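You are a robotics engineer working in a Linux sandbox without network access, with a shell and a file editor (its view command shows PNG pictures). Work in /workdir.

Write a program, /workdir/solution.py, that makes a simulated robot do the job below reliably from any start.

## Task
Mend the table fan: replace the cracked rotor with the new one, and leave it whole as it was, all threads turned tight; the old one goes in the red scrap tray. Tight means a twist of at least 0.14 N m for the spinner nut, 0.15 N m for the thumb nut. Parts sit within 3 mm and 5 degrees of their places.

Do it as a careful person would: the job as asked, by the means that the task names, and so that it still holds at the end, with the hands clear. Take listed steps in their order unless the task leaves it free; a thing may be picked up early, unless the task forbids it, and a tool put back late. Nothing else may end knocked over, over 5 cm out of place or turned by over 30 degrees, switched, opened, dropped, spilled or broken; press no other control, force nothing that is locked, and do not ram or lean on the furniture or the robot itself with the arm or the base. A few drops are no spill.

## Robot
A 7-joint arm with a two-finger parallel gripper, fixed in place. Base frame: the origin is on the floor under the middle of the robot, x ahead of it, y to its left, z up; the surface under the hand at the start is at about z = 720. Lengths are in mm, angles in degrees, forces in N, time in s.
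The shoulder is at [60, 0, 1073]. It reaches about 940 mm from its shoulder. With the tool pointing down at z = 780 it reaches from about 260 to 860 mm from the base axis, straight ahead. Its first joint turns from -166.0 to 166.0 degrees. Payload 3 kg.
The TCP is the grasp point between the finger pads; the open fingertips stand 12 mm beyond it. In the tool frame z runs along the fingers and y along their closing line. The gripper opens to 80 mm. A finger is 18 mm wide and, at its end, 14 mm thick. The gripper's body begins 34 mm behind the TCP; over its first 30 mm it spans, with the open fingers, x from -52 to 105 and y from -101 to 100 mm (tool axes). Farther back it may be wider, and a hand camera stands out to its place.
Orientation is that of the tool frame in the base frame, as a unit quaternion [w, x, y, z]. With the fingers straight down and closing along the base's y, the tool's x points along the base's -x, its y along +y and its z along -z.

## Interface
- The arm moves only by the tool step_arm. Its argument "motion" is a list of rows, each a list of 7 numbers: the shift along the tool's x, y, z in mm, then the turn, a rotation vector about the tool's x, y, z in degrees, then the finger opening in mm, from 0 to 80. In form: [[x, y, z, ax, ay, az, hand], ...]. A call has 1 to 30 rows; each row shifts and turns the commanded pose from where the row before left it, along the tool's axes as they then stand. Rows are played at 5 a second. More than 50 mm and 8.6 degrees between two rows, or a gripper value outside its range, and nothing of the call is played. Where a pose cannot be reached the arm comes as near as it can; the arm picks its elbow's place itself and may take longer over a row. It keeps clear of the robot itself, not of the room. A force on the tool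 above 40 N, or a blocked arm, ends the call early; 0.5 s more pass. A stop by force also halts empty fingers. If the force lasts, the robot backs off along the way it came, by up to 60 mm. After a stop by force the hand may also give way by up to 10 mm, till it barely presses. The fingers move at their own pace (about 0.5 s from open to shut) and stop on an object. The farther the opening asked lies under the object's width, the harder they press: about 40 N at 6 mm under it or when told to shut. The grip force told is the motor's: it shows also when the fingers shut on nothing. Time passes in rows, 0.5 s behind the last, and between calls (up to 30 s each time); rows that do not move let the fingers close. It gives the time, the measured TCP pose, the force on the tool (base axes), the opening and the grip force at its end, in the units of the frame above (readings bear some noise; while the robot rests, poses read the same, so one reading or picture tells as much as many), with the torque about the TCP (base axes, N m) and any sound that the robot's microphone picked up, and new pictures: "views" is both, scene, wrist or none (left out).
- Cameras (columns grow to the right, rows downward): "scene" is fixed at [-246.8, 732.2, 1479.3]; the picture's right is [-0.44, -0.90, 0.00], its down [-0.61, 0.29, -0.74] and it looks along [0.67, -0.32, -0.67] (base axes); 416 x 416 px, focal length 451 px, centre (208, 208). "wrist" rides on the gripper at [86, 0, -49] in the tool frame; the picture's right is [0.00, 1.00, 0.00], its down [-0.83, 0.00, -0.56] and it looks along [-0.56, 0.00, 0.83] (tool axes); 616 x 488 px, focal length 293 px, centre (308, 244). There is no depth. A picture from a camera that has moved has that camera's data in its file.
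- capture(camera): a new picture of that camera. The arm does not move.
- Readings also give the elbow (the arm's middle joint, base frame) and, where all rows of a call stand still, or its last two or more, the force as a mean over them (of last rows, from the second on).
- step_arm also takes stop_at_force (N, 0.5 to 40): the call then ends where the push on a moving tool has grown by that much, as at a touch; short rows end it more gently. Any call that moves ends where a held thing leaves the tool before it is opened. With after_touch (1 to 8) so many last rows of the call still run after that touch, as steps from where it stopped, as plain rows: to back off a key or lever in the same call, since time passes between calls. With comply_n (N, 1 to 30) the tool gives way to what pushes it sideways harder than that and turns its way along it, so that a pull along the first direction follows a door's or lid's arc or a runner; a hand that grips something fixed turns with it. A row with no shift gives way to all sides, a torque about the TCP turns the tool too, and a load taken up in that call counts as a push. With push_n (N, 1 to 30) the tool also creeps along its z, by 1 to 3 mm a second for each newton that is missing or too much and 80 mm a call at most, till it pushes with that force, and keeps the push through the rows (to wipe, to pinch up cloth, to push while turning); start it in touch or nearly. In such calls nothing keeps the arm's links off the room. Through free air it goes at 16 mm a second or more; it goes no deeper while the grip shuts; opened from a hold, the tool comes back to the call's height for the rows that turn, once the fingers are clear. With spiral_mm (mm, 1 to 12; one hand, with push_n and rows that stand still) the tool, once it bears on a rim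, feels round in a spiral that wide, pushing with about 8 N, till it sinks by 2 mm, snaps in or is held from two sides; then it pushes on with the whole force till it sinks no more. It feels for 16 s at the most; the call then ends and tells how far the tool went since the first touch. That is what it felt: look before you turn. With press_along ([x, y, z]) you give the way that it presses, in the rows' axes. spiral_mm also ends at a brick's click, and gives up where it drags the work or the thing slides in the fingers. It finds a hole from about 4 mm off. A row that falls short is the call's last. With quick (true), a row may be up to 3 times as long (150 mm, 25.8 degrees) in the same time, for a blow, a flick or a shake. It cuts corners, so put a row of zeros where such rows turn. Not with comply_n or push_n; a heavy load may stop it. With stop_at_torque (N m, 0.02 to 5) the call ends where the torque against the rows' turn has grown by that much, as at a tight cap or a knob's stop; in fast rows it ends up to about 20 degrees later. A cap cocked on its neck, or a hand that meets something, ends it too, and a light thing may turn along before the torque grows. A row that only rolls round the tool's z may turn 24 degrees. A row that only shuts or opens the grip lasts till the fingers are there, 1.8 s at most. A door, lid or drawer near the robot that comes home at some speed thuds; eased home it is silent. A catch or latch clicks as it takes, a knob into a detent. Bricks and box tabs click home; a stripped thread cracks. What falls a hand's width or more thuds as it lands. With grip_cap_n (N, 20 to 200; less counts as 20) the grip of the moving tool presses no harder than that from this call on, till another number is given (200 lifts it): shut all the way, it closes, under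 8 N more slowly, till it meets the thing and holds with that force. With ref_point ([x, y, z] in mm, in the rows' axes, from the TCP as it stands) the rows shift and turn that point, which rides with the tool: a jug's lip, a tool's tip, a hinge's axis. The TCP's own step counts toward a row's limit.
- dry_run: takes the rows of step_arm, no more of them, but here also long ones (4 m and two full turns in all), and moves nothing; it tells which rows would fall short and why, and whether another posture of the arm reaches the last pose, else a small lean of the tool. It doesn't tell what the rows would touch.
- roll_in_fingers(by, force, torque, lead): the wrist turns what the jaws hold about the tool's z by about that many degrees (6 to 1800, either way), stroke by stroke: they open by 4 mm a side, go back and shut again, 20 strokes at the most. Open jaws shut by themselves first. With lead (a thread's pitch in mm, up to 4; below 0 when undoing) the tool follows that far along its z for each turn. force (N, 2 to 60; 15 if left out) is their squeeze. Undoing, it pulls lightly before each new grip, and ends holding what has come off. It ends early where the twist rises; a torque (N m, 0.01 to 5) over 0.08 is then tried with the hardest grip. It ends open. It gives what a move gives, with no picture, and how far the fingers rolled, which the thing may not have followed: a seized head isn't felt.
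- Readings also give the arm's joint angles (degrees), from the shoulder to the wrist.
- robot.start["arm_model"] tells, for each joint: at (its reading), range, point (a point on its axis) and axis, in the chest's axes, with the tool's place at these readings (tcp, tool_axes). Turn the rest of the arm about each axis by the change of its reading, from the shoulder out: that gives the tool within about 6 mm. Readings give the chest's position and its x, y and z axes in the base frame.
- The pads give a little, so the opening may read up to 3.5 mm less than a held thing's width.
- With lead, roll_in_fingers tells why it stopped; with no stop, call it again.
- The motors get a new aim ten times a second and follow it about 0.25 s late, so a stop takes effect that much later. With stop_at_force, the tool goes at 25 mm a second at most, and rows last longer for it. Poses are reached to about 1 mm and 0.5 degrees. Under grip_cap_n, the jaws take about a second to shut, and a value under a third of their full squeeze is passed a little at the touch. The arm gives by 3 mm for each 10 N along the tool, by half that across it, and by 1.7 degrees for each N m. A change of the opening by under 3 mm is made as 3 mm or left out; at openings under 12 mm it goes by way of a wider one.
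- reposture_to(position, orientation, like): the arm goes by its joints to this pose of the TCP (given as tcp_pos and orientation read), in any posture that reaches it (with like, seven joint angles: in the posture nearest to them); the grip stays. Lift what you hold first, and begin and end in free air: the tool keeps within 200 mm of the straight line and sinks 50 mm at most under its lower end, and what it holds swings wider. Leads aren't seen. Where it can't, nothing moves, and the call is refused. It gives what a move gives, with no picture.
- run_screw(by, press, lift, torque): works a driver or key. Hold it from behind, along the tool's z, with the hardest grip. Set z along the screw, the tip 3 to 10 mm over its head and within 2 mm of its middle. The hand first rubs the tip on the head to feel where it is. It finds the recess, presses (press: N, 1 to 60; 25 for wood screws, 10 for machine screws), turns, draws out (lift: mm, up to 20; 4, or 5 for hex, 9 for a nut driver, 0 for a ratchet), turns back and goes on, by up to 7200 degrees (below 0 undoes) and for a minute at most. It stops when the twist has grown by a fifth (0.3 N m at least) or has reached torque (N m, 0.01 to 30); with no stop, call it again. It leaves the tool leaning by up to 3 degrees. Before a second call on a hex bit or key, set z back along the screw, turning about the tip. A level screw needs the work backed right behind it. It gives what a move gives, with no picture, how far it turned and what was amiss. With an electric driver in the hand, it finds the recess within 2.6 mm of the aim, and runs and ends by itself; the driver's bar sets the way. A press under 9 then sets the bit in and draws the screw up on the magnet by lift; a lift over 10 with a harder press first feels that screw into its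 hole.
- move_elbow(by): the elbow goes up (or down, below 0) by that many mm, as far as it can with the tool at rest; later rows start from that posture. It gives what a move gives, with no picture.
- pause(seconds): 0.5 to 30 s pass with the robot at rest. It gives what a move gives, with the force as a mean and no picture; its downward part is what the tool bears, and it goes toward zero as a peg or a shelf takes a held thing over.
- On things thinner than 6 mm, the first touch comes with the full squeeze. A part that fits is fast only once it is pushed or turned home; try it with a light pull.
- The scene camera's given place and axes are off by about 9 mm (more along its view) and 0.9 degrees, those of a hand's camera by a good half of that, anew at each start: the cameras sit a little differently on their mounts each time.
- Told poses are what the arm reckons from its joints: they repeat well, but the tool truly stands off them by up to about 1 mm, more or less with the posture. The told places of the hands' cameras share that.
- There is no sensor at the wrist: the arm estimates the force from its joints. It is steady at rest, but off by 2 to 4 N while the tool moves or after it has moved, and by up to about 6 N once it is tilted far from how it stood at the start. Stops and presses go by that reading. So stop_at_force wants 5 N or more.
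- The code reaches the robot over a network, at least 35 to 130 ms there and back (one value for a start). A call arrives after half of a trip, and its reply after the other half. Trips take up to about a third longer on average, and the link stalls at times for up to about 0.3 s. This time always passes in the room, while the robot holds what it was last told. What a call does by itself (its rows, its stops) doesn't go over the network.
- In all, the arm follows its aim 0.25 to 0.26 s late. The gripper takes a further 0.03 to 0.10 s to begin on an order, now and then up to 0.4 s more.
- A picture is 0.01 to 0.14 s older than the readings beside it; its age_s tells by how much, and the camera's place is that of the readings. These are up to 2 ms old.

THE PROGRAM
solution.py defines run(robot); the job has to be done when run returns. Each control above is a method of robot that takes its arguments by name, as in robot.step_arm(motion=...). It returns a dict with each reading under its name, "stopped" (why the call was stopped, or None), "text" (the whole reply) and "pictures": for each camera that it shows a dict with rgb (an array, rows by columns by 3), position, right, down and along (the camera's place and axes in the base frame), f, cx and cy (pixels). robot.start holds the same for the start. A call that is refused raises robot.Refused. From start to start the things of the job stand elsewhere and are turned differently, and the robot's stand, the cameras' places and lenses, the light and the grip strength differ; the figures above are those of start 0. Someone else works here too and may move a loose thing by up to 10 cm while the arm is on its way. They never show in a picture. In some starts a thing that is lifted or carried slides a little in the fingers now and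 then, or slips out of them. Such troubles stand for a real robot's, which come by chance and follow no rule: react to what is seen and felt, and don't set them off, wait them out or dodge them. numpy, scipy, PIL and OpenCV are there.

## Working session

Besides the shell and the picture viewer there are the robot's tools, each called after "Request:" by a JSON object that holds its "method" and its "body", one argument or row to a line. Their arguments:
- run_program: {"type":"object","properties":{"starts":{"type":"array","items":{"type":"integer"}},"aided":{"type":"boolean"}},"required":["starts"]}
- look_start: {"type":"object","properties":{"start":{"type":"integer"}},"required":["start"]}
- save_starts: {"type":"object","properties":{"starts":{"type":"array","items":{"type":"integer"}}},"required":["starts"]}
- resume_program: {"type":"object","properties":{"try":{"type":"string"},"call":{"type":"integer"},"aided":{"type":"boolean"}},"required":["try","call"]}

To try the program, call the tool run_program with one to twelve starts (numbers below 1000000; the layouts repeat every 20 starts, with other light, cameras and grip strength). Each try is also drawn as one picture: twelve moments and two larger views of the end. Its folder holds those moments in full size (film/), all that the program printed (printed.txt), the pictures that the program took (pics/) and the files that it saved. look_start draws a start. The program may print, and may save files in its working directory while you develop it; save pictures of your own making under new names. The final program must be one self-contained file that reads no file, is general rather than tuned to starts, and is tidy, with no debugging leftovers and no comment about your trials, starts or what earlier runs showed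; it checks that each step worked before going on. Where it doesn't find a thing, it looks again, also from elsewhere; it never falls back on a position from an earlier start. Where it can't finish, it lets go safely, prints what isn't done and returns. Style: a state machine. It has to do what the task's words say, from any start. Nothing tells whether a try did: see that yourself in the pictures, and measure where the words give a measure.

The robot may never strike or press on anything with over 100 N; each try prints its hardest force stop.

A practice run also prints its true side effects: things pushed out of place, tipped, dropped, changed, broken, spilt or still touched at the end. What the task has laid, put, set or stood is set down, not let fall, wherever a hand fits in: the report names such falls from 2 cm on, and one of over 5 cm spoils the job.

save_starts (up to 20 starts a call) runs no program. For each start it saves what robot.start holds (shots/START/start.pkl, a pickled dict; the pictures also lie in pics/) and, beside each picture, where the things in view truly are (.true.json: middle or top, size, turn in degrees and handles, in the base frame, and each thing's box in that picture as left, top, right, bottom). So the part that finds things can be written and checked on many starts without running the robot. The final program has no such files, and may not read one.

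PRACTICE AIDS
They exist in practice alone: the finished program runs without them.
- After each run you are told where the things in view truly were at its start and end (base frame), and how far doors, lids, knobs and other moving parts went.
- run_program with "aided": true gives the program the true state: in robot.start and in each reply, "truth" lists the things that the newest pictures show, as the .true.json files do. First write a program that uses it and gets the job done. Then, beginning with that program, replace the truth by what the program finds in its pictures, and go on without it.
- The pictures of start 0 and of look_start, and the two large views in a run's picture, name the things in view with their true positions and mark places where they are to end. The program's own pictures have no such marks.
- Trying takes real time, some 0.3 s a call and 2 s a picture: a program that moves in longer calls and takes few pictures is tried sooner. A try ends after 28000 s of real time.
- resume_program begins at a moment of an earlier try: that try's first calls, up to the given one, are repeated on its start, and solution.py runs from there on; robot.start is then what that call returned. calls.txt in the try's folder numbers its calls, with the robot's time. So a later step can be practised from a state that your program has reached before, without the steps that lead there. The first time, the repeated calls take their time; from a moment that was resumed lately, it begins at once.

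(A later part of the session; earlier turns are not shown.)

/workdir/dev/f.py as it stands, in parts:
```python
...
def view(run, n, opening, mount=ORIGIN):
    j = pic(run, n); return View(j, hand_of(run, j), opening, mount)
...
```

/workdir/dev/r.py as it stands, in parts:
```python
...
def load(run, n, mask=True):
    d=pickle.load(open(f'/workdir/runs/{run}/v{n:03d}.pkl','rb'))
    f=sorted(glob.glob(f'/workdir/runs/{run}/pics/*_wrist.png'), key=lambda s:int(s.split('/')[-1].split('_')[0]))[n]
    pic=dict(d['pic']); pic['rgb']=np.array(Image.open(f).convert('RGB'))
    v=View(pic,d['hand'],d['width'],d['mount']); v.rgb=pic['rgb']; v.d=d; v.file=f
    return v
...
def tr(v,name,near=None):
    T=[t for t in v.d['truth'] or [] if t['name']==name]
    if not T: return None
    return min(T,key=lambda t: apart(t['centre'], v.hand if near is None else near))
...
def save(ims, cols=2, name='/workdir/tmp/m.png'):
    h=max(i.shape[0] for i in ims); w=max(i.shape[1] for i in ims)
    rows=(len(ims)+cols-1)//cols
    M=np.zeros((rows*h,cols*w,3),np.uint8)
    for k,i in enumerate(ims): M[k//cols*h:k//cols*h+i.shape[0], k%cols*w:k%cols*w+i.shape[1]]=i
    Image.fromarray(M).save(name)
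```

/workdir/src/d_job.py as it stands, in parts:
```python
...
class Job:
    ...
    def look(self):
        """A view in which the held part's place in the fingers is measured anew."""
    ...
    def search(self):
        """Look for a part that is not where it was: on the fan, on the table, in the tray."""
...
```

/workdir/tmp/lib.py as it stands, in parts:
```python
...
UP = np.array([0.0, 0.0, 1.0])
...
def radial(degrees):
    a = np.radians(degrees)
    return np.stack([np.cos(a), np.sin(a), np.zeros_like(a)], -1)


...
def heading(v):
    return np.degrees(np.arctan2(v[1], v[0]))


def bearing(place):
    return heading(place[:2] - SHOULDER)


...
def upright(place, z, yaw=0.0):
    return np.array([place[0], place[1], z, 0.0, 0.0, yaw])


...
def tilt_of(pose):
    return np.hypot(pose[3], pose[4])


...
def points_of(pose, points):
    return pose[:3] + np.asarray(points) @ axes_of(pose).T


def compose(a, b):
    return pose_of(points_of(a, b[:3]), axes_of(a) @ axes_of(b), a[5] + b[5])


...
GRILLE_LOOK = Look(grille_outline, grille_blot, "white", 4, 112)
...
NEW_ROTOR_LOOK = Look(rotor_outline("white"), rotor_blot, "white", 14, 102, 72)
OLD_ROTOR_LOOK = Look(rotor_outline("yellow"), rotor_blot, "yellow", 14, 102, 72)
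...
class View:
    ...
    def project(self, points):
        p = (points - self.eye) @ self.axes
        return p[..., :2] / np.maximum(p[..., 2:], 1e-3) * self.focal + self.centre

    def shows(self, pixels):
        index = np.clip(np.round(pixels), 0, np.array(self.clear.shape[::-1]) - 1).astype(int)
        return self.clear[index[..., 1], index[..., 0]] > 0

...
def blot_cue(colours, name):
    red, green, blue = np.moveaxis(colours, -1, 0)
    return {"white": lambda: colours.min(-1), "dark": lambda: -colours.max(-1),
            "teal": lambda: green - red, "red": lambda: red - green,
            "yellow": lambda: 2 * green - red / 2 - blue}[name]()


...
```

Request:
{"method": "run_program", "body": {
  "starts": [0,1,2,3,5,6,7,8,9,11,13,14],
  "aided": true
}}

```text
start 0: the program ran to its end; ended at 632 s after 301 calls; force stops 0; side effects: none; picture: runs/018_start0/film.png
truly, at the start (base frame, mm): new rotor middle [298.0, 677.0, 739.0], turned -166.0 degrees; front grille middle [493.0, 450.0, 875.0], turned -45.0 degrees; spinner nut middle [484.0, 442.0, 856.0], turned -45.0 degrees; thumb nut middle [565.0, 523.0, 867.0], turned -45.0 degrees; thumb nut middle [374.0, 471.0, 867.0], turned -45.0 degrees; thumb nut middle [514.0, 332.0, 867.0], turned -45.0 degrees; cracked rotor middle [489.0, 443.0, 827.0], turned -45.0 degrees; fan scrap top [699.0, 227.0, 724.0], turned -81.0 degrees; teal table fan middle [493.0, 450.0, 794.0], turned -45.0 degrees
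truly, at the end (base frame, mm): new rotor middle [298.0, 677.0, 739.0], turned -166.0 degrees; front grille middle [248.0, 606.0, 761.0], turned -45.0 degrees; spinner nut middle [484.0, 441.0, 856.0], turned -44.0 degrees; thumb nut middle [440.0, 666.0, 728.0], turned 80.0 degrees; thumb nut middle [209.0, 543.0, 728.0], turned -77.0 degrees; thumb nut middle [530.0, 200.0, 728.0], turned -101.0 degrees; cracked rotor middle [489.0, 443.0, 827.0], turned -45.0 degrees; fan scrap top [699.0, 227.0, 724.0], turned -81.0 degrees; red scrap tray middle [699.0, 227.0, 737.0], turned -81.0 degrees
INJECT grille TABLE #189 z952 off fan 291 [([248.0, 606.0, 761.0], 'tilt', 11, 'fan', 287, 'tray', 589)]
Setback: injected.
Setback: the grille is not in sight.
Setback: the grille is not in sight.
Setback: the grille is not in sight.
Stopped, because the grille is not in sight. Not done:
- the grille is still to go to the table
- the spinner nut is still to go to the table
- the cracked rotor is still to go to the tray
- the new rotor is still to go to the fan
- the spinner nut is still to go to the fan
- the grille is still to go to the fan
- the thumb nut is still to go to the fan
- the thumb nut is still to go to the fan
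- the thumb nut is still to go to the fan

start 1: the program ran to its end; ended at 856 s after 440 calls; force stops 0; side effects: fan rotor old was dropped, not set down; picture: runs/018_start1/film.png
truly, at the start (base frame, mm): new rotor middle [32.0, 552.0, 739.0], turned 84.0 degrees; front grille middle [351.0, 379.0, 875.0], turned -45.0 degrees; spinner nut middle [343.0, 371.0, 856.0], turned -45.0 degrees; thumb nut middle [424.0, 452.0, 867.0], turned -45.0 degrees; thumb nut middle [233.0, 401.0, 867.0], turned -45.0 degrees; thumb nut middle [372.0, 261.0, 867.0], turned -45.0 degrees; cracked rotor middle [347.0, 373.0, 827.0], turned -45.0 degrees; fan scrap top [594.0, 158.0, 724.0], turned -40.0 degrees; teal table fan middle [351.0, 380.0, 794.0], turned -45.0 degrees; leaflet middle [503.0, 585.0, 853.0], turned -50.0 degrees
truly, at the end (base frame, mm): new rotor middle [339.0, 370.0, 827.0], turned 130.0 degrees; front grille middle [332.0, 374.0, 875.0], turned 76.0 degrees; spinner nut middle [343.0, 371.0, 856.0], turned 178.0 degrees; thumb nut middle [110.0, 414.0, 728.0], turned 87.0 degrees; thumb nut middle [415.0, 95.0, 728.0], turned 161.0 degrees; cracked rotor middle [595.0, 154.0, 743.0], turned -129.0 degrees; fan scrap top [594.0, 158.0, 724.0], turned -40.0 degrees; teal table fan middle [352.0, 380.0, 794.0], turned -44.0 degrees; leaflet middle [508.0, 588.0, 853.0], turned -51.0 degrees; red scrap tray middle [594.0, 158.0, 737.0], turned -40.0 degrees
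Setback: the part has slipped out of the fingers.
   found ASTRAY [727.7 284.4 720.1   0.0   0.0   0.0] [([728.0, 284.0, 728.0], 'tilt', 0, 'fan', 395, 'tray', 185), ([110.0, 414.0, 728.0], 'tilt', 0, 'fan', 237, 'tray', 546), ([415.0, 95.0, 728.0], 'tilt', 0, 'fan', 286, 'tray', 189)]
INJECT grille TABLE #193 z952 off fan 257 [([220.0, 596.0, 740.0], 'tilt', 0, 'fan', 255, 'tray', 575)]
Setback: injected.
   found TABLE [212.8 587.9 720.1   0.0   0.0  48.4] [([220.0, 596.0, 740.0], 'tilt', 0, 'fan', 255, 'tray', 575)]
INJECT cracked rotor TRAY #265 z886 off fan 328 [([595.0, 154.0, 743.0], 'tilt', 0, 'fan', 332, 'tray', 5)]
Setback: injected.
   found TRAY [592.2 158.1 724.1   0.0   0.0  25.7] [([595.0, 154.0, 743.0], 'tilt', 0, 'fan', 332, 'tray', 5)]
INJECT new rotor FAN #290 z874 off fan 357 [([30.0, 551.0, 739.0], 'tilt', 0, 'fan', 361, 'tray', 686)]
Setback: injected.
   found TABLE [ 34.3 548.0 720.1   0.0   0.0  23.2] [([30.0, 551.0, 739.0], 'tilt', 0, 'fan', 361, 'tray', 686)]
Setback: the part has slipped out of the fingers.
   found TABLE [ 25.5 528.7 720.1   0.0   0.0  15.8] [([22.0, 532.0, 739.0], 'tilt', 0, 'fan', 359, 'tray', 682)]
A spinner nut is in its seat, turned tight with 0.31 N m.
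INJECT grille FAN #436 z914 off fan 0 [([332.0, 374.0, 875.0], 'tilt', 0, 'fan', 12, 'tray', 338)]
Setback: injected.
   found FAN [343.7 371.2 855.1   0.1  -0.0  45.8] [([332.0, 374.0, 875.0], 'tilt', 0, 'fan', 12, 'tray', 338)]

start 2: the program ran to its end; ended at 826 s after 375 calls; force stops 0; side effects: none; picture: runs/018_start2/film.png
truly, at the start (base frame, mm): new rotor middle [247.0, 701.0, 739.0], turned -89.0 degrees; front grille middle [528.0, 485.0, 875.0], turned -45.0 degrees; spinner nut middle [520.0, 477.0, 856.0], turned -45.0 degrees; thumb nut middle [600.0, 558.0, 867.0], turned -45.0 degrees; thumb nut middle [410.0, 507.0, 867.0], turned -45.0 degrees; thumb nut middle [549.0, 367.0, 867.0], turned -45.0 degrees; cracked rotor middle [524.0, 479.0, 827.0], turned -45.0 degrees; fan scrap top [725.0, 246.0, 724.0], turned -53.0 degrees
truly, at the end (base frame, mm): new rotor middle [247.0, 701.0, 739.0], turned -89.0 degrees; front grille middle [813.0, 23.0, 740.0], turned -44.0 degrees; spinner nut middle [325.0, 590.0, 729.0], turned -49.0 degrees; thumb nut middle [395.0, 681.0, 728.0], turned -131.0 degrees; thumb nut middle [274.0, 545.0, 728.0], turned 136.0 degrees; thumb nut middle [90.0, 735.0, 728.0], turned 176.0 degrees; cracked rotor middle [555.0, 438.0, 860.0], turned -68.0 degrees; fan scrap top [725.0, 246.0, 724.0], turned -53.0 degrees
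INJECT cracked rotor TRAY #259 z952 off fan 69 [([555.0, 438.0, 860.0], 'tilt', 35, 'fan', 53, 'tray', 258)]
Setback: injected.
Setback: the cracked rotor is not in sight.
Setback: the cracked rotor is not in sight.
Setback: the cracked rotor is not in sight.
Stopped, because the cracked rotor is not in sight. Not done:
- the cracked rotor is still to go to the tray
- the new rotor is still to go to the fan
- the spinner nut is still to go to the fan
- the grille is still to go to the fan
- the thumb nut is still to go to the fan
- the thumb nut is still to go to the fan
- the thumb nut is still to go to the fan

start 3: the program ran to its end; ended at 1019 s after 512 calls; force stops 0; side effects: none; picture: runs/018_start3/film.png
truly, at the start (base frame, mm): new rotor middle [328.0, 637.0, 739.0], turned 143.0 degrees; front grille middle [493.0, 450.0, 875.0], turned -45.0 degrees; spinner nut middle [484.0, 442.0, 856.0], turned -45.0 degrees; thumb nut middle [565.0, 523.0, 867.0], turned -45.0 degrees; thumb nut middle [374.0, 471.0, 867.0], turned -45.0 degrees; thumb nut middle [514.0, 332.0, 867.0], turned -45.0 degrees; cracked rotor middle [489.0, 443.0, 827.0], turned -45.0 degrees; fan scrap top [696.0, 252.0, 724.0], turned -16.0 degrees
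truly, at the end (base frame, mm): new rotor middle [483.0, 439.0, 827.0], turned -170.0 degrees; front grille middle [387.0, 538.0, 812.0], turned -22.0 degrees; spinner nut middle [484.0, 443.0, 856.0], turned 138.0 degrees; thumb nut middle [755.0, 45.0, 728.0], turned -162.0 degrees; thumb nut middle [215.0, 530.0, 728.0], turned -107.0 degrees; thumb nut middle [675.0, 70.0, 728.0], turned -121.0 degrees; cracked rotor middle [699.0, 249.0, 743.0], turned -115.0 degrees; fan scrap top [696.0, 252.0, 724.0], turned -16.0 degrees; red scrap tray middle [696.0, 252.0, 737.0], turned -16.0 degrees
INJECT cracked rotor TRAY #258 z927 off fan 1 [([489.0, 444.0, 827.0], 'tilt', 0, 'fan', 5, 'tray', 281)]
Setback: injected.
   found FAN [484.7 442.4 808.2   0.1  -0.0  37.1] [([489.0, 444.0, 827.0], 'tilt', 0, 'fan', 5, 'tray', 281)]
INJECT new rotor FAN #294 z913 off fan 248 [([329.0, 646.0, 739.0], 'tilt', 0, 'fan', 256, 'tray', 538)]
Setback: injected.
   found TABLE [333.3 646.8 720.0   0.0   0.0   6.7] [([329.0, 646.0, 739.0], 'tilt', 0, 'fan', 256, 'tray', 538)]
A spinner nut is in its seat, turned tight with 0.29 N m.
INJECT grille FAN #398 z951 off fan 179 [([387.0, 538.0, 812.0], 'tilt', 58, 'fan', 136, 'tray', 420)]
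Setback: injected.
Setback: the grille is not in sight.
Setback: the grille is not in sight.
Setback: the grille is not in sight.
Stopped, because the grille is not in sight. Not done:
- the grille is still to go to the fan
- the thumb nut is still to go to the fan
- the thumb nut is still to go to the fan
- the thumb nut is still to go to the fan

start 5: the program ran to its end; ended at 702 s after 331 calls; force stops 1, the hardest at 40 N; side effects: fan rotor old was dropped, not set down; picture: runs/018_start5/film.png
truly, at the start (base frame, mm): new rotor middle [227.0, 594.0, 739.0], turned 32.0 degrees; front grille middle [422.0, 450.0, 875.0], turned -45.0 degrees; spinner nut middle [414.0, 442.0, 856.0], turned -45.0 degrees; thumb nut middle [494.0, 523.0, 867.0], turned -45.0 degrees; thumb nut middle [304.0, 471.0, 867.0], turned -45.0 degrees; thumb nut middle [443.0, 332.0, 867.0], turned -45.0 degrees; cracked rotor middle [418.0, 443.0, 827.0], turned -45.0 degrees; fan scrap top [705.0, 272.0, 724.0], turned -22.0 degrees
truly, at the end (base frame, mm): new rotor middle [226.0, 596.0, 740.0], turned 33.0 degrees; front grille middle [90.0, 653.0, 752.0], turned -46.0 degrees; spinner nut middle [621.0, 66.0, 729.0], turned 111.0 degrees; thumb nut middle [570.0, 130.0, 728.0], turned -114.0 degrees; thumb nut middle [195.0, 741.0, 728.0], turned -130.0 degrees; thumb nut middle [500.0, 175.0, 728.0], turned -124.0 degrees; cracked rotor middle [707.0, 269.0, 743.0], turned -120.0 degrees; fan scrap top [705.0, 272.0, 724.0], turned -22.0 degrees; teal table fan middle [422.0, 450.0, 794.0], turned -45.0 degrees; leaflet middle [588.0, 698.0, 853.0], turned -41.0 degrees
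INJECT grille TABLE #188 z953 off fan 384 [([90.0, 653.0, 752.0], 'tilt', 6, 'fan', 387, 'tray', 723)]
Setback: injected.
   found TABLE [ 82.2 647.7 720.5   0.0   0.0  45.5] [([90.0, 653.0, 752.0], 'tilt', 6, 'fan', 387, 'tray', 723)]
INJECT cracked rotor TRAY #259 z951 off fan 337 [([707.0, 269.0, 743.0], 'tilt', 0, 'fan', 340, 'tray', 4)]
Setback: injected.
   found TRAY [703.4 271.8 724.5   0.0   0.0  35.1] [([707.0, 269.0, 743.0], 'tilt', 0, 'fan', 340, 'tray', 4)]
Setback: the new rotor is not seen where it was.
   found TABLE [227.4 589.6 720.5   0.0   0.0  43.8] [([227.0, 596.0, 740.0], 'tilt', 3, 'fan', 242, 'tray', 577)]
Setback: the new rotor is not seen where it was.
   found TABLE [227.6 589.4 720.5   0.0   0.0  43.8] [([227.0, 596.0, 740.0], 'tilt', 3, 'fan', 242, 'tray', 577)]
Setback: the new rotor is not seen where it was.
   found TABLE [227.6 589.5 720.5   0.0   0.0  43.8] [([226.0, 596.0, 740.0], 'tilt', 3, 'fan', 243, 'tray', 577)]
Setback: the new rotor is not seen where it was.
Stopped, because the new rotor is not seen where it was. Not done:
- the new rotor is still to go to the fan
- the spinner nut is still to go to the fan
- the grille is still to go to the fan
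- the thumb nut is still to go to the fan
- the thumb nut is still to go to the fan
- the thumb nut is still to go to the fan

start 6: the program ran to its end; ended at 831 s after 409 calls; force stops 0; side effects: fan rotor old was dropped, not set down; picture: runs/018_start6/film.png
truly, at the start (base frame, mm): new rotor middle [377.0, 619.0, 739.0], turned 19.0 degrees; front grille middle [493.0, 379.0, 875.0], turned -45.0 degrees; spinner nut middle [484.0, 371.0, 856.0], turned -45.0 degrees; thumb nut middle [565.0, 452.0, 867.0], turned -45.0 degrees; thumb nut middle [374.0, 401.0, 867.0], turned -45.0 degrees; thumb nut middle [514.0, 261.0, 867.0], turned -45.0 degrees; cracked rotor middle [489.0, 373.0, 827.0], turned -45.0 degrees; fan scrap top [727.0, 155.0, 724.0], turned -75.0 degrees; teal table fan middle [493.0, 380.0, 794.0], turned -45.0 degrees
truly, at the end (base frame, mm): new rotor middle [375.0, 620.0, 739.0], turned 28.0 degrees; front grille middle [260.0, 493.0, 742.0], turned -35.0 degrees; spinner nut middle [95.0, 585.0, 729.0], turned 176.0 degrees; thumb nut middle [251.0, 715.0, 728.0], turned -157.0 degrees; thumb nut middle [254.0, 451.0, 731.0], turned 156.0 degrees; thumb nut middle [545.0, 130.0, 728.0], turned -111.0 degrees; cracked rotor middle [750.0, 324.0, 743.0], turned -131.0 degrees; fan scrap top [728.0, 154.0, 724.0], turned -76.0 degrees
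INJECT grille TABLE #187 z953 off fan 253 [([260.0, 493.0, 742.0], 'tilt', 1, 'fan', 254, 'tray', 576)]
Setback: injected.
   found TABLE [252.4 483.0 720.0   0.0   0.0  54.9] [([260.0, 493.0, 742.0], 'tilt', 1, 'fan', 254, 'tray', 576)]
INJECT cracked rotor TRAY #260 z953 off fan 98 [([750.0, 324.0, 743.0], 'tilt', 162, 'fan', 272, 'tray', 172)]
Setback: injected.
Setback: the cracked rotor is not in sight.
Setback: the cracked rotor is not in sight.
Setback: the cracked rotor is not in sight.
Stopped, because the cracked rotor is not in sight. Not done:
- the cracked rotor is still to go to the tray
- the new rotor is still to go to the fan
- the spinner nut is still to go to the fan
- the grille is still to go to the fan
- the thumb nut is still to go to the fan
- the thumb nut is still to go to the fan
- the thumb nut is still to go to the fan

start 7: the program ran to its end; ended at 764 s after 377 calls; force stops 1, the hardest at 40 N; side effects: fan rotor old is still touched; picture: runs/018_start7/film.png
truly, at the start (base frame, mm): new rotor middle [56.0, 686.0, 739.0], turned -171.0 degrees; front grille middle [316.0, 415.0, 875.0], turned -45.0 degrees; spinner nut middle [308.0, 407.0, 856.0], turned -45.0 degrees; thumb nut middle [388.0, 487.0, 867.0], turned -45.0 degrees; thumb nut middle [197.0, 436.0, 867.0], turned -45.0 degrees; thumb nut middle [337.0, 296.0, 867.0], turned -45.0 degrees; cracked rotor middle [312.0, 408.0, 827.0], turned -45.0 degrees; fan scrap top [494.0, 199.0, 724.0], turned -28.0 degrees; teal table fan middle [316.0, 415.0, 794.0], turned -45.0 degrees; red scrap tray middle [494.0, 199.0, 737.0], turned -28.0 degrees; leaflet middle [554.0, 614.0, 853.0], turned -45.0 degrees
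truly, at the end (base frame, mm): new rotor middle [250.0, 458.0, 872.0], turned -130.0 degrees; front grille middle [756.0, 139.0, 740.0], turned -34.0 degrees; spinner nut middle [104.0, 540.0, 729.0], turned -172.0 degrees; thumb nut middle [39.0, 495.0, 728.0], turned -128.0 degrees; thumb nut middle [555.0, -19.0, 728.0], turned -161.0 degrees; cracked rotor middle [90.0, 670.0, 930.0], turned -37.0 degrees; teal table fan middle [317.0, 416.0, 794.0], turned -45.0 degrees
INJECT cracked rotor TRAY #251 z954 off fan 250 [([480.0, 218.0, 743.0], 'tilt', 0, 'fan', 254, 'tray', 24)]
Setback: injected.
   found TRAY [477.8 220.8 724.3   0.0   0.0  41.8] [([480.0, 218.0, 743.0], 'tilt', 0, 'fan', 254, 'tray', 24)]
INJECT new rotor FAN #276 z952 off fan 84 [([259.0, 459.0, 872.0], 'tilt', 5, 'fan', 73, 'tray', 351)]
Setback: injected.
   found TABLE [477.6 221.0 724.3   0.0   0.0  41.9] [([259.0, 459.0, 872.0], 'tilt', 5, 'fan', 73, 'tray', 351)]
Setback: the new rotor met something over the fan.
Setback: the new rotor sits askew in the fingers.
Setback: the new rotor does not go down.
Stopped, because the new rotor does not go down. Not done:
- the new rotor is still to go to the table
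- the new rotor is still to go to the fan
- the spinner nut is still to go to the fan
- the grille is still to go to the fan
- the thumb nut is still to go to the fan
- the thumb nut is still to go to the fan
- the thumb nut is still to go to the fan

start 8: the program ran to its end; ended at 769 s after 366 calls; force stops 0; side effects: none; picture: runs/018_start8/film.png
truly, at the start (base frame, mm): new rotor middle [245.0, 678.0, 739.0], turned -51.0 degrees; front grille middle [457.0, 485.0, 875.0], turned -45.0 degrees; spinner nut middle [449.0, 477.0, 856.0], turned -45.0 degrees; thumb nut middle [530.0, 558.0, 867.0], turned -45.0 degrees; thumb nut middle [339.0, 507.0, 867.0], turned -45.0 degrees; thumb nut middle [479.0, 367.0, 867.0], turned -45.0 degrees; cracked rotor middle [453.0, 479.0, 827.0], turned -45.0 degrees; fan scrap top [621.0, 274.0, 724.0], turned -52.0 degrees; red scrap tray middle [621.0, 274.0, 737.0], turned -52.0 degrees
truly, at the end (base frame, mm): new rotor middle [245.0, 678.0, 739.0], turned -51.0 degrees; front grille middle [738.0, 49.0, 740.0], turned -45.0 degrees; spinner nut middle [99.0, 745.0, 729.0], turned 171.0 degrees; thumb nut middle [85.0, 661.0, 728.0], turned -113.0 degrees; thumb nut middle [205.0, 531.0, 728.0], turned -85.0 degrees; cracked rotor middle [501.0, 413.0, 873.0], turned -80.0 degrees
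INJECT cracked rotor TRAY #257 z952 off fan 88 [([501.0, 413.0, 873.0], 'tilt', 8, 'fan', 80, 'tray', 185)]
Setback: injected.
Setback: the cracked rotor is not in sight.
Setback: the cracked rotor is not in sight.
Setback: the cracked rotor is not in sight.
Stopped, because the cracked rotor is not in sight. Not done:
- the cracked rotor is still to go to the tray
- the new rotor is still to go to the fan
- the spinner nut is still to go to the fan
- the grille is still to go to the fan
- the thumb nut is still to go to the fan
- the thumb nut is still to go to the fan
- the thumb nut is still to go to the fan

start 9: the program ran to its end; ended at 811 s after 423 calls; force stops 0; side effects: none; picture: runs/018_start9/film.png
truly, at the start (base frame, mm): new rotor middle [129.0, 598.0, 739.0], turned 58.0 degrees; front grille middle [422.0, 379.0, 875.0], turned -45.0 degrees; spinner nut middle [414.0, 371.0, 856.0], turned -45.0 degrees; thumb nut middle [494.0, 452.0, 867.0], turned -45.0 degrees; thumb nut middle [304.0, 401.0, 867.0], turned -45.0 degrees; thumb nut middle [443.0, 261.0, 867.0], turned -45.0 degrees; cracked rotor middle [418.0, 373.0, 827.0], turned -45.0 degrees; fan scrap top [747.0, 235.0, 724.0], turned -27.0 degrees
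truly, at the end (base frame, mm): new rotor middle [358.0, 399.0, 861.0], turned 53.0 degrees; front grille middle [635.0, 16.0, 740.0], turned -54.0 degrees; spinner nut middle [541.0, 165.0, 729.0], turned 104.0 degrees; thumb nut middle [285.0, 581.0, 728.0], turned -146.0 degrees; thumb nut middle [481.0, 125.0, 728.0], turned -154.0 degrees; cracked rotor middle [154.0, 568.0, 739.0], turned -89.0 degrees; fan scrap top [747.0, 235.0, 724.0], turned -27.0 degrees; teal table fan middle [421.0, 379.0, 794.0], turned -45.0 degrees; leaflet middle [528.0, 657.0, 853.0], turned -44.0 degrees
Setback: the part has slipped out of the fingers.
   found LOOSE [412.4 369.5 808.9   0.5  -1.6  35.9] [([417.0, 371.0, 828.0], 'tilt', 2, 'fan', 5, 'tray', 355)]
INJECT new rotor FAN #288 z953 off fan 90 [([392.0, 388.0, 850.0], 'tilt', 115, 'fan', 27, 'tray', 385)]
Setback: injected.
   found TABLE [745.5 236.3 723.8   0.0   0.0  32.8] [([392.0, 388.0, 850.0], 'tilt', 115, 'fan', 27, 'tray', 385)]
Setback: the new rotor sits askew in the fingers.
Setback: the new rotor does not go down.
Setback: the new rotor met something over the fan.
Stopped, because the new rotor met something over the fan. Not done:
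- the new rotor is still to go to the fan
- the spinner nut is still to go to the fan
- the grille is still to go to the fan
- the thumb nut is still to go to the fan
- the thumb nut is still to go to the fan
- the thumb nut is still to go to the fan

start 11: the program ran to its end; ended at 790 s after 377 calls; force stops 0; side effects: none; picture: runs/018_start11/film.png
truly, at the start (base frame, mm): new rotor middle [121.0, 519.0, 739.0], turned 172.0 degrees; front grille middle [351.0, 379.0, 875.0], turned -45.0 degrees; spinner nut middle [343.0, 371.0, 856.0], turned -45.0 degrees; thumb nut middle [424.0, 452.0, 867.0], turned -45.0 degrees; thumb nut middle [233.0, 401.0, 867.0], turned -45.0 degrees; thumb nut middle [372.0, 261.0, 867.0], turned -45.0 degrees; cracked rotor middle [347.0, 373.0, 827.0], turned -45.0 degrees; fan scrap top [620.0, 232.0, 724.0], turned -53.0 degrees; teal table fan middle [351.0, 380.0, 794.0], turned -45.0 degrees
truly, at the end (base frame, mm): new rotor middle [121.0, 519.0, 739.0], turned 172.0 degrees; front grille middle [293.0, 410.0, 871.0], turned -37.0 degrees; spinner nut middle [342.0, 372.0, 856.0], turned -43.0 degrees; thumb nut middle [506.0, 80.0, 728.0], turned -137.0 degrees; thumb nut middle [105.0, 680.0, 728.0], turned -124.0 degrees; thumb nut middle [426.0, 105.0, 728.0], turned 147.0 degrees; cracked rotor middle [346.0, 374.0, 827.0], turned -44.0 degrees; red scrap tray middle [620.0, 232.0, 737.0], turned -53.0 degrees
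INJECT grille TABLE #192 z953 off fan 41 [([293.0, 410.0, 871.0], 'tilt', 11, 'fan', 61, 'tray', 372)]
Setback: injected.
Setback: the grille is not in sight.
Setback: the grille is not in sight.
Setback: the grille is not in sight.
Stopped, because the grille is not in sight. Not done:
- the grille is still to go to the table
- the spinner nut is still to go to the table
- the cracked rotor is still to go to the tray
- the new rotor is still to go to the fan
- the spinner nut is still to go to the fan
- the grille is still to go to the fan
- the thumb nut is still to go to the fan
- the thumb nut is still to go to the fan
- the thumb nut is still to go to the fan

start 13: the program ran to its end; ended at 725 s after 355 calls; force stops 0; side effects: none; picture: runs/018_start13/film.png
truly, at the start (base frame, mm): new rotor middle [200.0, 596.0, 739.0], turned -51.0 degrees; front grille middle [422.0, 379.0, 875.0], turned -45.0 degrees; spinner nut middle [414.0, 371.0, 856.0], turned -45.0 degrees; thumb nut middle [494.0, 452.0, 867.0], turned -45.0 degrees; thumb nut middle [304.0, 401.0, 867.0], turned -45.0 degrees; thumb nut middle [443.0, 261.0, 867.0], turned -45.0 degrees; cracked rotor middle [418.0, 373.0, 827.0], turned -45.0 degrees; fan scrap top [576.0, 157.0, 724.0], turned -45.0 degrees; teal table fan middle [422.0, 380.0, 794.0], turned -45.0 degrees; red scrap tray middle [576.0, 157.0, 737.0], turned -45.0 degrees
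truly, at the end (base frame, mm): new rotor middle [397.0, 396.0, 854.0], turned -18.0 degrees; front grille middle [-17.0, 664.0, 740.0], turned -45.0 degrees; spinner nut middle [115.0, 475.0, 729.0], turned 164.0 degrees; thumb nut middle [305.0, 586.0, 731.0], turned 156.0 degrees; thumb nut middle [170.0, 435.0, 728.0], turned 58.0 degrees; thumb nut middle [725.0, 260.0, 728.0], turned -99.0 degrees; cracked rotor middle [189.0, 579.0, 739.0], turned -80.0 degrees; fan scrap top [576.0, 157.0, 724.0], turned -45.0 degrees; teal table fan middle [422.0, 380.0, 794.0], turned -44.0 degrees
Setback: the part has slipped out of the fingers.
   found ASTRAY [ 304.6  585.7  720.0    0.0    0.0 -104.6] [([305.0, 586.0, 731.0], 'tilt', 58, 'fan', 240, 'tray', 507), ([170.0, 435.0, 728.0], 'tilt', 0, 'fan', 251, 'tray', 491), ([725.0, 260.0, 728.0], 'tilt', 0, 'fan', 331, 'tray', 184)]
INJECT cracked rotor TRAY #256 z852 off fan 269 [([576.0, 153.0, 743.0], 'tilt', 0, 'fan', 273, 'tray', 4)]
Setback: injected.
   found TRAY [571.8 156.3 724.0   0.0   0.0  34.8] [([576.0, 153.0, 743.0], 'tilt', 0, 'fan', 273, 'tray', 4)]
INJECT new rotor FAN #284 z953 off fan 44 [([397.0, 395.0, 854.0], 'tilt', 30, 'fan', 28, 'tray', 297)]
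Setback: injected.
   found TABLE [572.0 156.4 724.0   0.0   0.0  34.8] [([397.0, 395.0, 854.0], 'tilt', 30, 'fan', 28, 'tray', 297)]
Setback: the new rotor met something over the fan.
Setback: the new rotor sits askew in the fingers.
Setback: the new rotor met something over the fan.
Stopped, because the new rotor met something over the fan. Not done:
- the new rotor is still to go to the fan
- the spinner nut is still to go to the fan
- the grille is still to go to the fan
- the thumb nut is still to go to the fan
- the thumb nut is still to go to the fan
- the thumb nut is still to go to the fan

start 14: the program ran to its end; ended at 736 s after 341 calls; force stops 0; side effects: none; picture: runs/018_start14/film.png
truly, at the start (base frame, mm): new rotor middle [106.0, 613.0, 739.0], turned 74.0 degrees; front grille middle [386.0, 415.0, 875.0], turned -45.0 degrees; spinner nut middle [378.0, 407.0, 856.0], turned -45.0 degrees; thumb nut middle [459.0, 487.0, 867.0], turned -45.0 degrees; thumb nut middle [268.0, 436.0, 867.0], turned -45.0 degrees; thumb nut middle [408.0, 296.0, 867.0], turned -45.0 degrees; cracked rotor middle [383.0, 408.0, 827.0], turned -45.0 degrees; fan scrap top [582.0, 165.0, 724.0], turned -34.0 degrees; red scrap tray middle [582.0, 165.0, 737.0], turned -34.0 degrees; teal table fan middle [387.0, 415.0, 794.0], turned -45.0 degrees
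truly, at the end (base frame, mm): new rotor middle [310.0, 455.0, 873.0], turned 110.0 degrees; front grille middle [703.0, 403.0, 740.0], turned -45.0 degrees; spinner nut middle [255.0, 666.0, 729.0], turned -166.0 degrees; thumb nut middle [315.0, 609.0, 728.0], turned -72.0 degrees; thumb nut middle [135.0, 459.0, 728.0], turned -75.0 degrees; thumb nut middle [685.0, -6.0, 728.0], turned -100.0 degrees; cracked rotor middle [150.0, 589.0, 739.0], turned -83.0 degrees; teal table fan middle [385.0, 414.0, 794.0], turned -45.0 degrees; leaflet middle [519.0, 715.0, 853.0], turned -59.0 degrees
Setback: the part has slipped out of the fingers.
   found ASTRAY [685.4  -6.2 720.4   0.0   0.0   0.0] [([456.0, 487.0, 867.0], 'tilt', 0, 'fan', 115, 'tray', 346), ([135.0, 459.0, 728.0], 'tilt', 0, 'fan', 247, 'tray', 534), ([685.0, -6.0, 728.0], 'tilt', 0, 'fan', 515, 'tray', 200)]
Setback: the part has slipped out of the fingers.
   found ASTRAY [314.4 608.8 720.4   0.0   0.0   0.0] [([315.0, 609.0, 728.0], 'tilt', 0, 'fan', 211, 'tray', 518), ([135.0, 459.0, 728.0], 'tilt', 0, 'fan', 247, 'tray', 534), ([685.0, -6.0, 728.0], 'tilt', 0, 'fan', 516, 'tray', 200)]
INJECT new rotor FAN #280 z953 off fan 84 [([311.0, 453.0, 873.0], 'tilt', 8, 'fan', 81, 'tray', 395)]
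Setback: injected.
   found TABLE [580.5 164.3 724.4   0.0   0.0  29.4] [([311.0, 453.0, 873.0], 'tilt', 8, 'fan', 81, 'tray', 395)]
Setback: the new rotor met something over the fan.
Setback: the new rotor met something over the fan.
Setback: the new rotor met something over the fan.
Stopped, because the new rotor met something over the fan. Not done:
- the new rotor is still to go to the fan
- the spinner nut is still to go to the fan
- the grille is still to go to the fan
- the thumb nut is still to go to the fan
- the thumb nut is still to go to the fan
- the thumb nut is still to go to the fan
```

```bash
cd /workdir/dev && cat > a0.py <<'E'
from r import *
import re
def searches(run):
    """(part name, [view numbers]) for each SEARCH state."""
    out=[]; cur=None
    for l in open(f'/workdir/runs/{run}/log.txt'):
        m=re.match(r'([A-Z_]+) #\d+ rt\d+ ?(.*?)( [A-Z]+ > [A-Z]+)?$', l.strip()) if l[0].isupper() else None
        if m:
            cur=None
            if m.group(1)=='SEARCH': cur=(m.group(2),[]); out.append(cur)
        elif cur and 'LOOK' in l: cur[1].append(int(re.search(r'LOOK(\d+)',l).group(1)))
    return out
if __name__=='__main__':
    for s in (0,1,2,3,5,6,7,8,9,11,13,14):
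        print(s,[(n,v[0],len(v)) for n,v in searches(f'018_start{s}')])
E
python3 a0.py
```

```text
0 [('grille', 67, 17), ('grille', 84, 17), ('grille', 101, 17)]
1 [('thumb nut', 59, 4), ('grille', 68, 4), ('cracked rotor', 94, 4), ('new rotor', 103, 4), ('new rotor', 111, 4), ('grille', 162, 1)]
2 [('cracked rotor', 92, 17), ('cracked rotor', 109, 17), ('cracked rotor', 126, 17)]
3 [('cracked rotor', 90, 1), ('new rotor', 103, 4), ('grille', 144, 17), ('grille', 161, 17), ('grille', 178, 17)]
5 [('grille', 67, 4), ('cracked rotor', 93, 4), ('new rotor', 100, 4), ('new rotor', 107, 4), ('new rotor', 115, 4)]
6 [('grille', 66, 4), ('cracked rotor', 92, 22), ('cracked rotor', 114, 22), ('cracked rotor', 136, 22)]
7 [('cracked rotor', 90, 4), ('new rotor', 100, 11)]
8 [('cracked rotor', 90, 16), ('cracked rotor', 106, 16), ('cracked rotor', 122, 16)]
9 [('cracked rotor', 89, 1), ('new rotor', 103, 17)]
11 [('grille', 67, 26), ('grille', 93, 26), ('grille', 119, 26)]
13 [('thumb nut', 58, 4), ('cracked rotor', 91, 4), ('new rotor', 101, 8)]
14 [('thumb nut', 42, 4), ('thumb nut', 60, 4), ('new rotor', 101, 12)]
```

```bash
cd /workdir/dev && cat > a1.py <<'E'
from r import *
CASES=[(0,67,'front grille'),(2,92,'cracked rotor'),(3,144,'front grille'),(5,67,'front grille'),(5,100,'new rotor'),(6,92,'cracked rotor'),(7,100,'new rotor'),(8,90,'cracked rotor'),(9,103,'new rotor'),(11,67,'front grille'),(13,101,'new rotor'),(14,101,'new rotor')]
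if __name__=='__main__':
    ims=[]
    for s,n,name in CASES:
        v=load(f'018_start{s}',n); ims.append(cv2.resize(v.rgb,None,fx=.65,fy=.65,interpolation=cv2.INTER_AREA)); print(s,v.hand,tr(v,name))
    save(ims,4)
E
python3 a1.py | cut -c1-330
```

```text
0 [ 230.9  572.8 1020.7   -0.2   -0.1   73.6] {'name': 'front grille', 'centre': [248.0, 606.0, 761.0], 'size': [219.0, 227.0, 40.0], 'yaw': -45.0, 'tilt': 11, 'foot_top_z': [715.0, 808.0], 'handles': [[239.0, 596.0, 771.0]]}
2 [ 542.1  405.0 1020.3    0.1   -0.2   39.8] {'name': 'cracked rotor', 'centre': [555.0, 438.0, 860.0], 'size': [166.0, 165.0, 38.0], 'yaw': -68.0, 'tilt': 35, 'foot_top_z': [793.0, 928.0], 'handles': [[548.0, 444.0, 869.0]]}
3 [ 317.2  509.3 1020.3    0.2   -0.1   63.3] {'name': 'front grille', 'centre': [387.0, 538.0, 812.0], 'size': [219.0, 227.0, 40.0], 'yaw': -22.0, 'tilt': 58, 'foot_top_z': [686.0, 937.0], 'handles': [[373.0, 537.0, 821.0]]}
5 [  85.8  614.6 1020.1    0.1    0.1   87.4] {'name': 'front grille', 'centre': [90.0, 653.0, 752.0], 'size': [219.0, 227.0, 40.0], 'yaw': -46.0, 'tilt': 6, 'foot_top_z': [716.0, 789.0], 'handles': [[81.0, 644.0, 763.0]]}
5 [ 218.6  561.8 1020.6   -0.1    0.1   74.2] {'name': 'new rotor', 'centre': [227.0, 596.0, 740.0], 'size': [166.0, 165.0, 38.0], 'yaw': 33.0, 'tilt': 3, 'foot_top_z': [716.0, 764.0], 'handles': [[226.0, 591.0, 752.0]]}
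6 [ 529.8  291.2 1020.0   -0.1   -0.1   31.7] {'name': 'cracked rotor', 'centre': [750.0, 324.0, 743.0], 'size': [166.0, 165.0, 38.0], 'yaw': -131.0, 'tilt': 162, 'foot_top_z': [689.0, 797.0], 'handles': [[755.0, 319.0, 733.0]]}
7 [ 241.8  441.7 1020.4    0.1   -0.2   67.6] {'name': 'new rotor', 'centre': [259.0, 459.0, 872.0], 'size': [166.0, 165.0, 38.0], 'yaw': -127.0, 'tilt': 5, 'foot_top_z': [845.0, 899.0], 'handles': [[258.0, 463.0, 885.0]]}
8 [ 483.3  384.9 1021.6    0.1   -0.3   42.5] {'name': 'cracked rotor', 'centre': [501.0, 413.0, 873.0], 'size': [166.0, 165.0, 38.0], 'yaw': -80.0, 'tilt': 8, 'foot_top_z': [839.0, 907.0], 'handles': [[495.0, 416.0, 884.0]]}
9 [ 324.7  400.8 1019.1   -0.1   -0.1   56.6] {'name': 'new rotor', 'centre': [392.0, 388.0, 850.0], 'size': [166.0, 165.0, 38.0], 'yaw': 42.0, 'tilt': 115, 'foot_top_z': [762.0, 938.0], 'handles': [[397.0, 380.0, 842.0]]}
11 [ 291.7  370.4 1020.0    0.2    0.1   58.0] {'name': 'front grille', 'centre': [293.0, 410.0, 871.0], 'size': [219.0, 227.0, 40.0], 'yaw': -37.0, 'tilt': 11, 'foot_top_z': [827.0, 914.0], 'handles': [[284.0, 402.0, 882.0]]}
13 [ 362.9  379.4 1018.8   -0.2   -0.2   51.2] {'name': 'new rotor', 'centre': [397.0, 395.0, 854.0], 'size': [166.0, 165.0, 38.0], 'yaw': -18.0, 'tilt': 30, 'foot_top_z': [782.0, 927.0], 'handles': [[398.0, 388.0, 865.0]]}
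14 [ 296.0  429.3 1020.1    0.0   -0.3   61.3] {'name': 'new rotor', 'centre': [311.0, 453.0, 873.0], 'size': [166.0, 165.0, 38.0], 'yaw': 113.0, 'tilt': 8, 'foot_top_z': [838.0, 908.0], 'handles': [[317.0, 452.0, 884.0]]}
```

View /workdir/tmp/m.png

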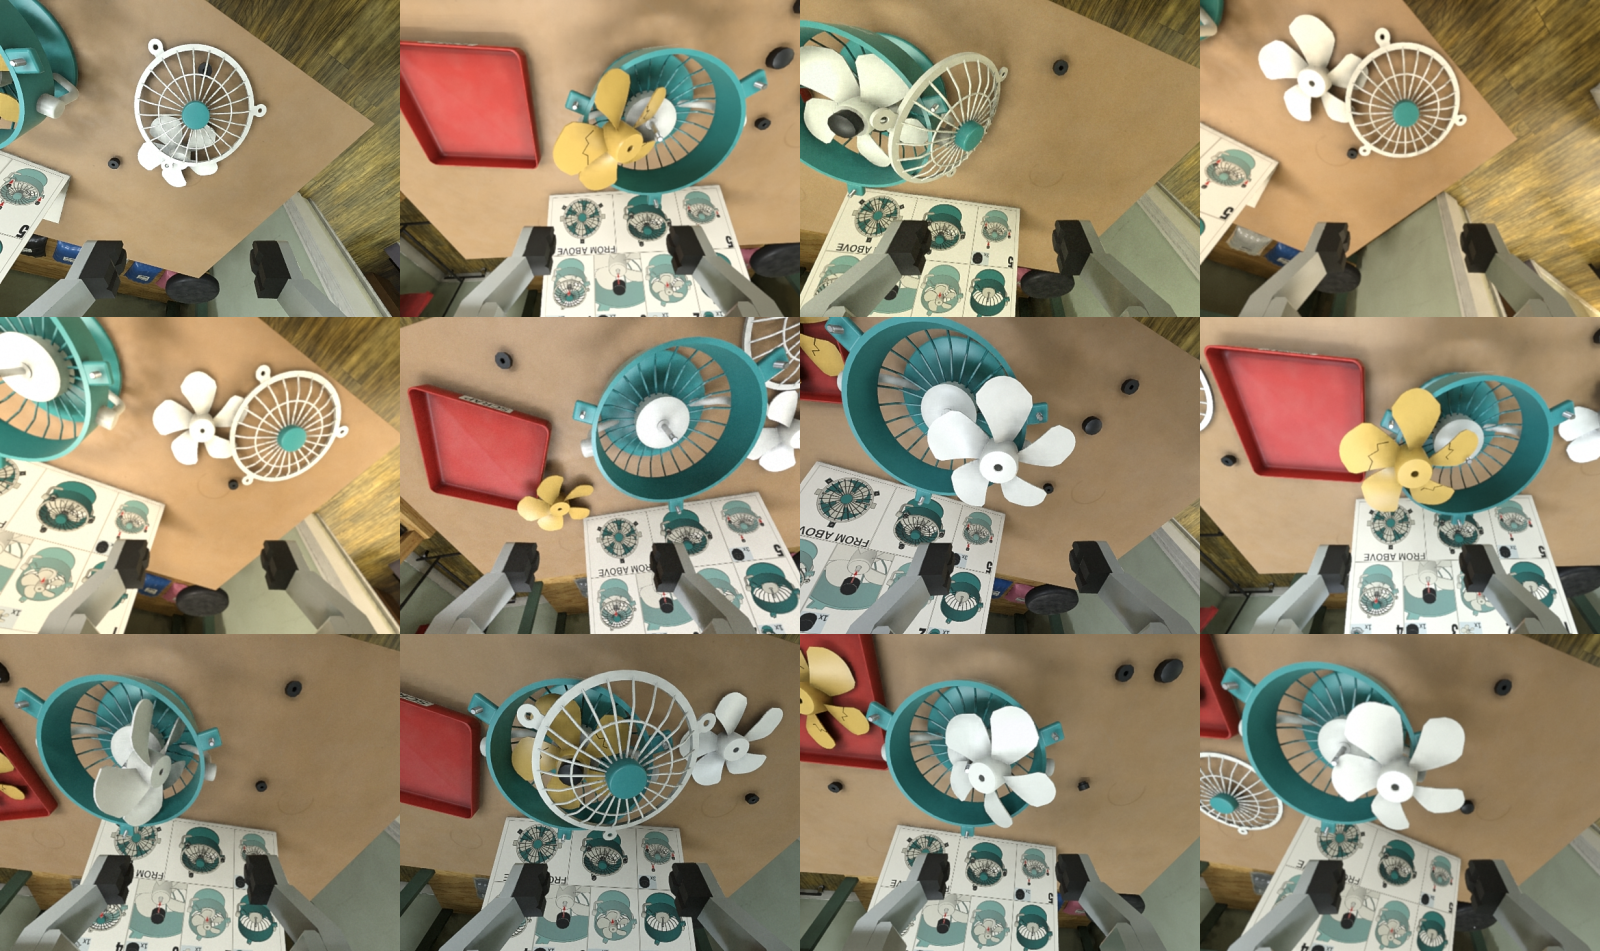

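```bash
cd /workdir/dev && nproc && cat > a2.py <<'E'
from r import *
from a1 import CASES
import time, sys
from functools import lru_cache
from multiprocessing import Pool
cv2.setNumThreads(1)
LOOKS={'front grille':GRILLE_LOOK,'cracked rotor':OLD_ROTOR_LOOK,'new rotor':NEW_ROTOR_LOOK}
def plane(view, xs, ys, z, frame):
    x, y = np.meshgrid(xs, ys)
    pixels = np.clip(view.project(points_of(frame, np.dstack([x, y, np.full_like(x, z)]))), -9, 9999).astype(np.float32)
    colours = cv2.remap(view.image, pixels[..., 0], pixels[..., 1], cv2.INTER_LINEAR)
    return np.log(colours + 8), view.shows(pixels)
@lru_cache(None)
def templates(blot, size, period, step):
    inner=int(size/step)
    x, y = np.meshgrid(*[np.arange(-inner, inner + 1) * step] * 2)
    out=[]
    for yaw in np.arange(0.0, period or 1, 3*step):
        b=blot(np.hypot(x, y), heading([x, y]) - yaw)
        out.append((yaw,[(s/s.sum()).astype(np.float32) for s in (np.maximum(b,0),np.maximum(-b,0))]))
    return out
def peaks(view, look, frame, span, step):
    inner, outer = int(look.size / step), int((span + look.size) / step)
    offsets = np.arange(-outer, outer + 1) * step
    colours, seen = plane(view, offsets, offsets, look.level, frame)
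    values, seen = (blot_cue(colours, look.cue) * seen).astype(np.float32), seen.astype(np.float32)
    scores=[]; T=templates(look.blot,look.size,look.period,step)
    for yaw,sides in T:
        means, cover = [], 1.0
        for side in sides:
            share = cv2.matchTemplate(seen, side, cv2.TM_CCORR)
            means.append(cv2.matchTemplate(values, side, cv2.TM_CCORR) / np.maximum(share, 1e-3))
            cover = np.minimum(cover, share)
        scores.append((means[0] - means[1]) * np.clip(2.5 * cover - 0.5, 0, 1))
    score=np.max(scores,0); k=np.argmax(scores,0); out=[]
    for _ in range(2):
        row, col = np.unravel_index(score.argmax(), score.shape)
        out.append((score[row,col], compose(frame, upright(offsets[[col+inner,row+inner]],0,T[k[row,col]][0]))))
        cv2.circle(score, (int(col), int(row)), 8, 0, -1)
    return out
TILTS=[t*radial(a)[:2] for t,n in ((0,1),(15,6),(30,12),(45,18),(60,24)) for a in np.arange(n)*360.0/n]
def job(case):
    s,n,name=case; v=load(f'018_start{s}',n); look=LOOKS[name]; t0=time.time()
    near=v.hand[:3]+30*radial(bearing(v.hand))
    P=[p for rise in range(-45,200,15) for t in TILTS for p in peaks(v,look,np.r_[near[:2],720+rise,t,0],150,4.0)]
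    P=[(sc,p) for sc,p in P if 715+0.7*look.size*np.sin(np.radians(tilt_of(p)))<p[2]+8 and p[2]<885]
    P.sort(key=lambda f:-f[0]); t1=time.time()
    return s,name,tr(v,name),P,t1-t0
if __name__=='__main__':
    R=Pool(12).map(job,CASES); pickle.dump(R,open('/workdir/tmp/peaks.pkl','wb'))
    for s,name,T,P,t in R:
        H=np.array(T['handles'][0]); d=[np.linalg.norm(points_of(p,[0,0,31.5])-H) for _,p in P]
        first=[i for i,x in enumerate(d) if x<15 and abs(tilt_of(P[i][1])-T['tilt'])<12][:3]
        print(s,name,T['tilt'],f'{t:.0f}s',len(P),'top',round(float(P[0][0]),2),P[0][1],round(d[0]),'good ranks',first,[round(float(P[i][0]),2) for i in first])
E
OMP_NUM_THREADS=1 OPENBLAS_NUM_THREADS=1 python3 a2.py
```

```text
2
0 front grille 11 39s 754 top 0.57 [243.5 601.5 735.0  15.0   0.0   0.0] 8 good ranks [0, 2, 3] [0.57, 0.56, 0.54]
2 cracked rotor 35 39s 1289 top 0.36 [588.5 392.0 882.6 -15.0  26.0   0.0] 81 good ranks [2, 3, 19] [0.35, 0.34, 0.32]
3 front grille 58 37s 921 top 0.28 [390.7 516.1 803.0 -42.4 -42.4   0.0] 3 good ranks [0, 3, 4] [0.28, 0.22, 0.22]
5 front grille 6 38s 882 top 0.65 [ 87.1 644.6 735.0   0.0   0.0   0.0] 7 good ranks [0, 1, 3] [0.65, 0.57, 0.46]
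5 new rotor 3 41s 879 top 0.68 [230.6 586.8 736.4  -7.5 -13.0  36.0] 15 good ranks [2] [0.66]
6 cracked rotor 162 40s 959 top 0.43 [703.4 280.2 780.7 -26.0  15.0  48.0] 90 good ranks [] []
7 new rotor 5 41s 1290 top 0.84 [257.2 465.4 855.0   0.0   0.0  24.0] 3 good ranks [0, 1, 3] [0.84, 0.84, 0.83]
8 cracked rotor 8 40s 1193 top 0.54 [501.7 409.0 853.6  -7.5 -13.0   0.0] 3 good ranks [0, 2, 5] [0.54, 0.52, 0.51]
9 new rotor 115 41s 952 top 0.58 [449.2 389.8 795.0   0.0   0.0   0.0] 55 good ranks [] []
11 front grille 11 38s 1067 top 0.57 [284.3 403.4 848.6  -7.5 -13.0   0.0] 9 good ranks [0, 7, 17] [0.57, 0.44, 0.39]
13 new rotor 30 41s 1268 top 0.99 [393.4 407.1 823.7  26.0  15.0  60.0] 15 good ranks [1, 7, 12] [0.98, 0.93, 0.91]
14 new rotor 8 41s 1204 top 0.89 [314.5 451.6 855.0   0.0   0.0  48.0] 4 good ranks [0, 1, 2] [0.89, 0.87, 0.86]
```

```bash
cd /workdir/dev && cat > a3.py <<'E'
from r import *
import re
cv2.setNumThreads(1)
# colour of blades in the last and the survey views of dev runs
def warmth(v,pose):
    pts=np.concatenate([r*radial(np.arange(5)*72.0+a)+UP*13 for r in (55,70) for a in (-8,8)])
    px=v.project(points_of(pose,pts)); ok=v.shows(px); px=np.round(px[ok]).astype(int)
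    c=np.log(v.image[px[:,1],px[:,0]]+8); return np.median(c[:,0]-c[:,2]), np.median(c[:,1]-c[:,2])
N=[];O=[]
for run in sorted(glob.glob('/workdir/runs/01[128]_*')):
    run=run.split('/')[-1]; cur=None; n=None
    for l in open(f'/workdir/runs/{run}/log.txt'):
        if l[0].isupper(): cur=l
        m=re.search(r'LOOK(\d+)',l)
        if m: n=int(m.group(1))
        m=re.match(r'\s+fit follow +\[(.*)\] ([\d.]+)',l)
        if m and 'rotor' in cur and float(m.group(2))>.7:
            p=np.array(m.group(1).split(),float); v=load(run,n)
            (N if 'new rotor' in cur else O).append(warmth(v,p))
for A in (N,O): A=np.array(A); print(len(A),np.percentile(A,[0,5,50,95,100],axis=0).T.round(2).tolist())
E
OMP_NUM_THREADS=1 python3 a3.py
```

```text
131 [[-0.05, -0.0, 0.09, 0.72, 0.77], [-0.01, 0.01, 0.09, 0.57, 0.6]]
42 [[0.54, 0.63, 0.73, 0.86, 0.96], [0.47, 0.5, 0.58, 0.67, 0.72]]
```

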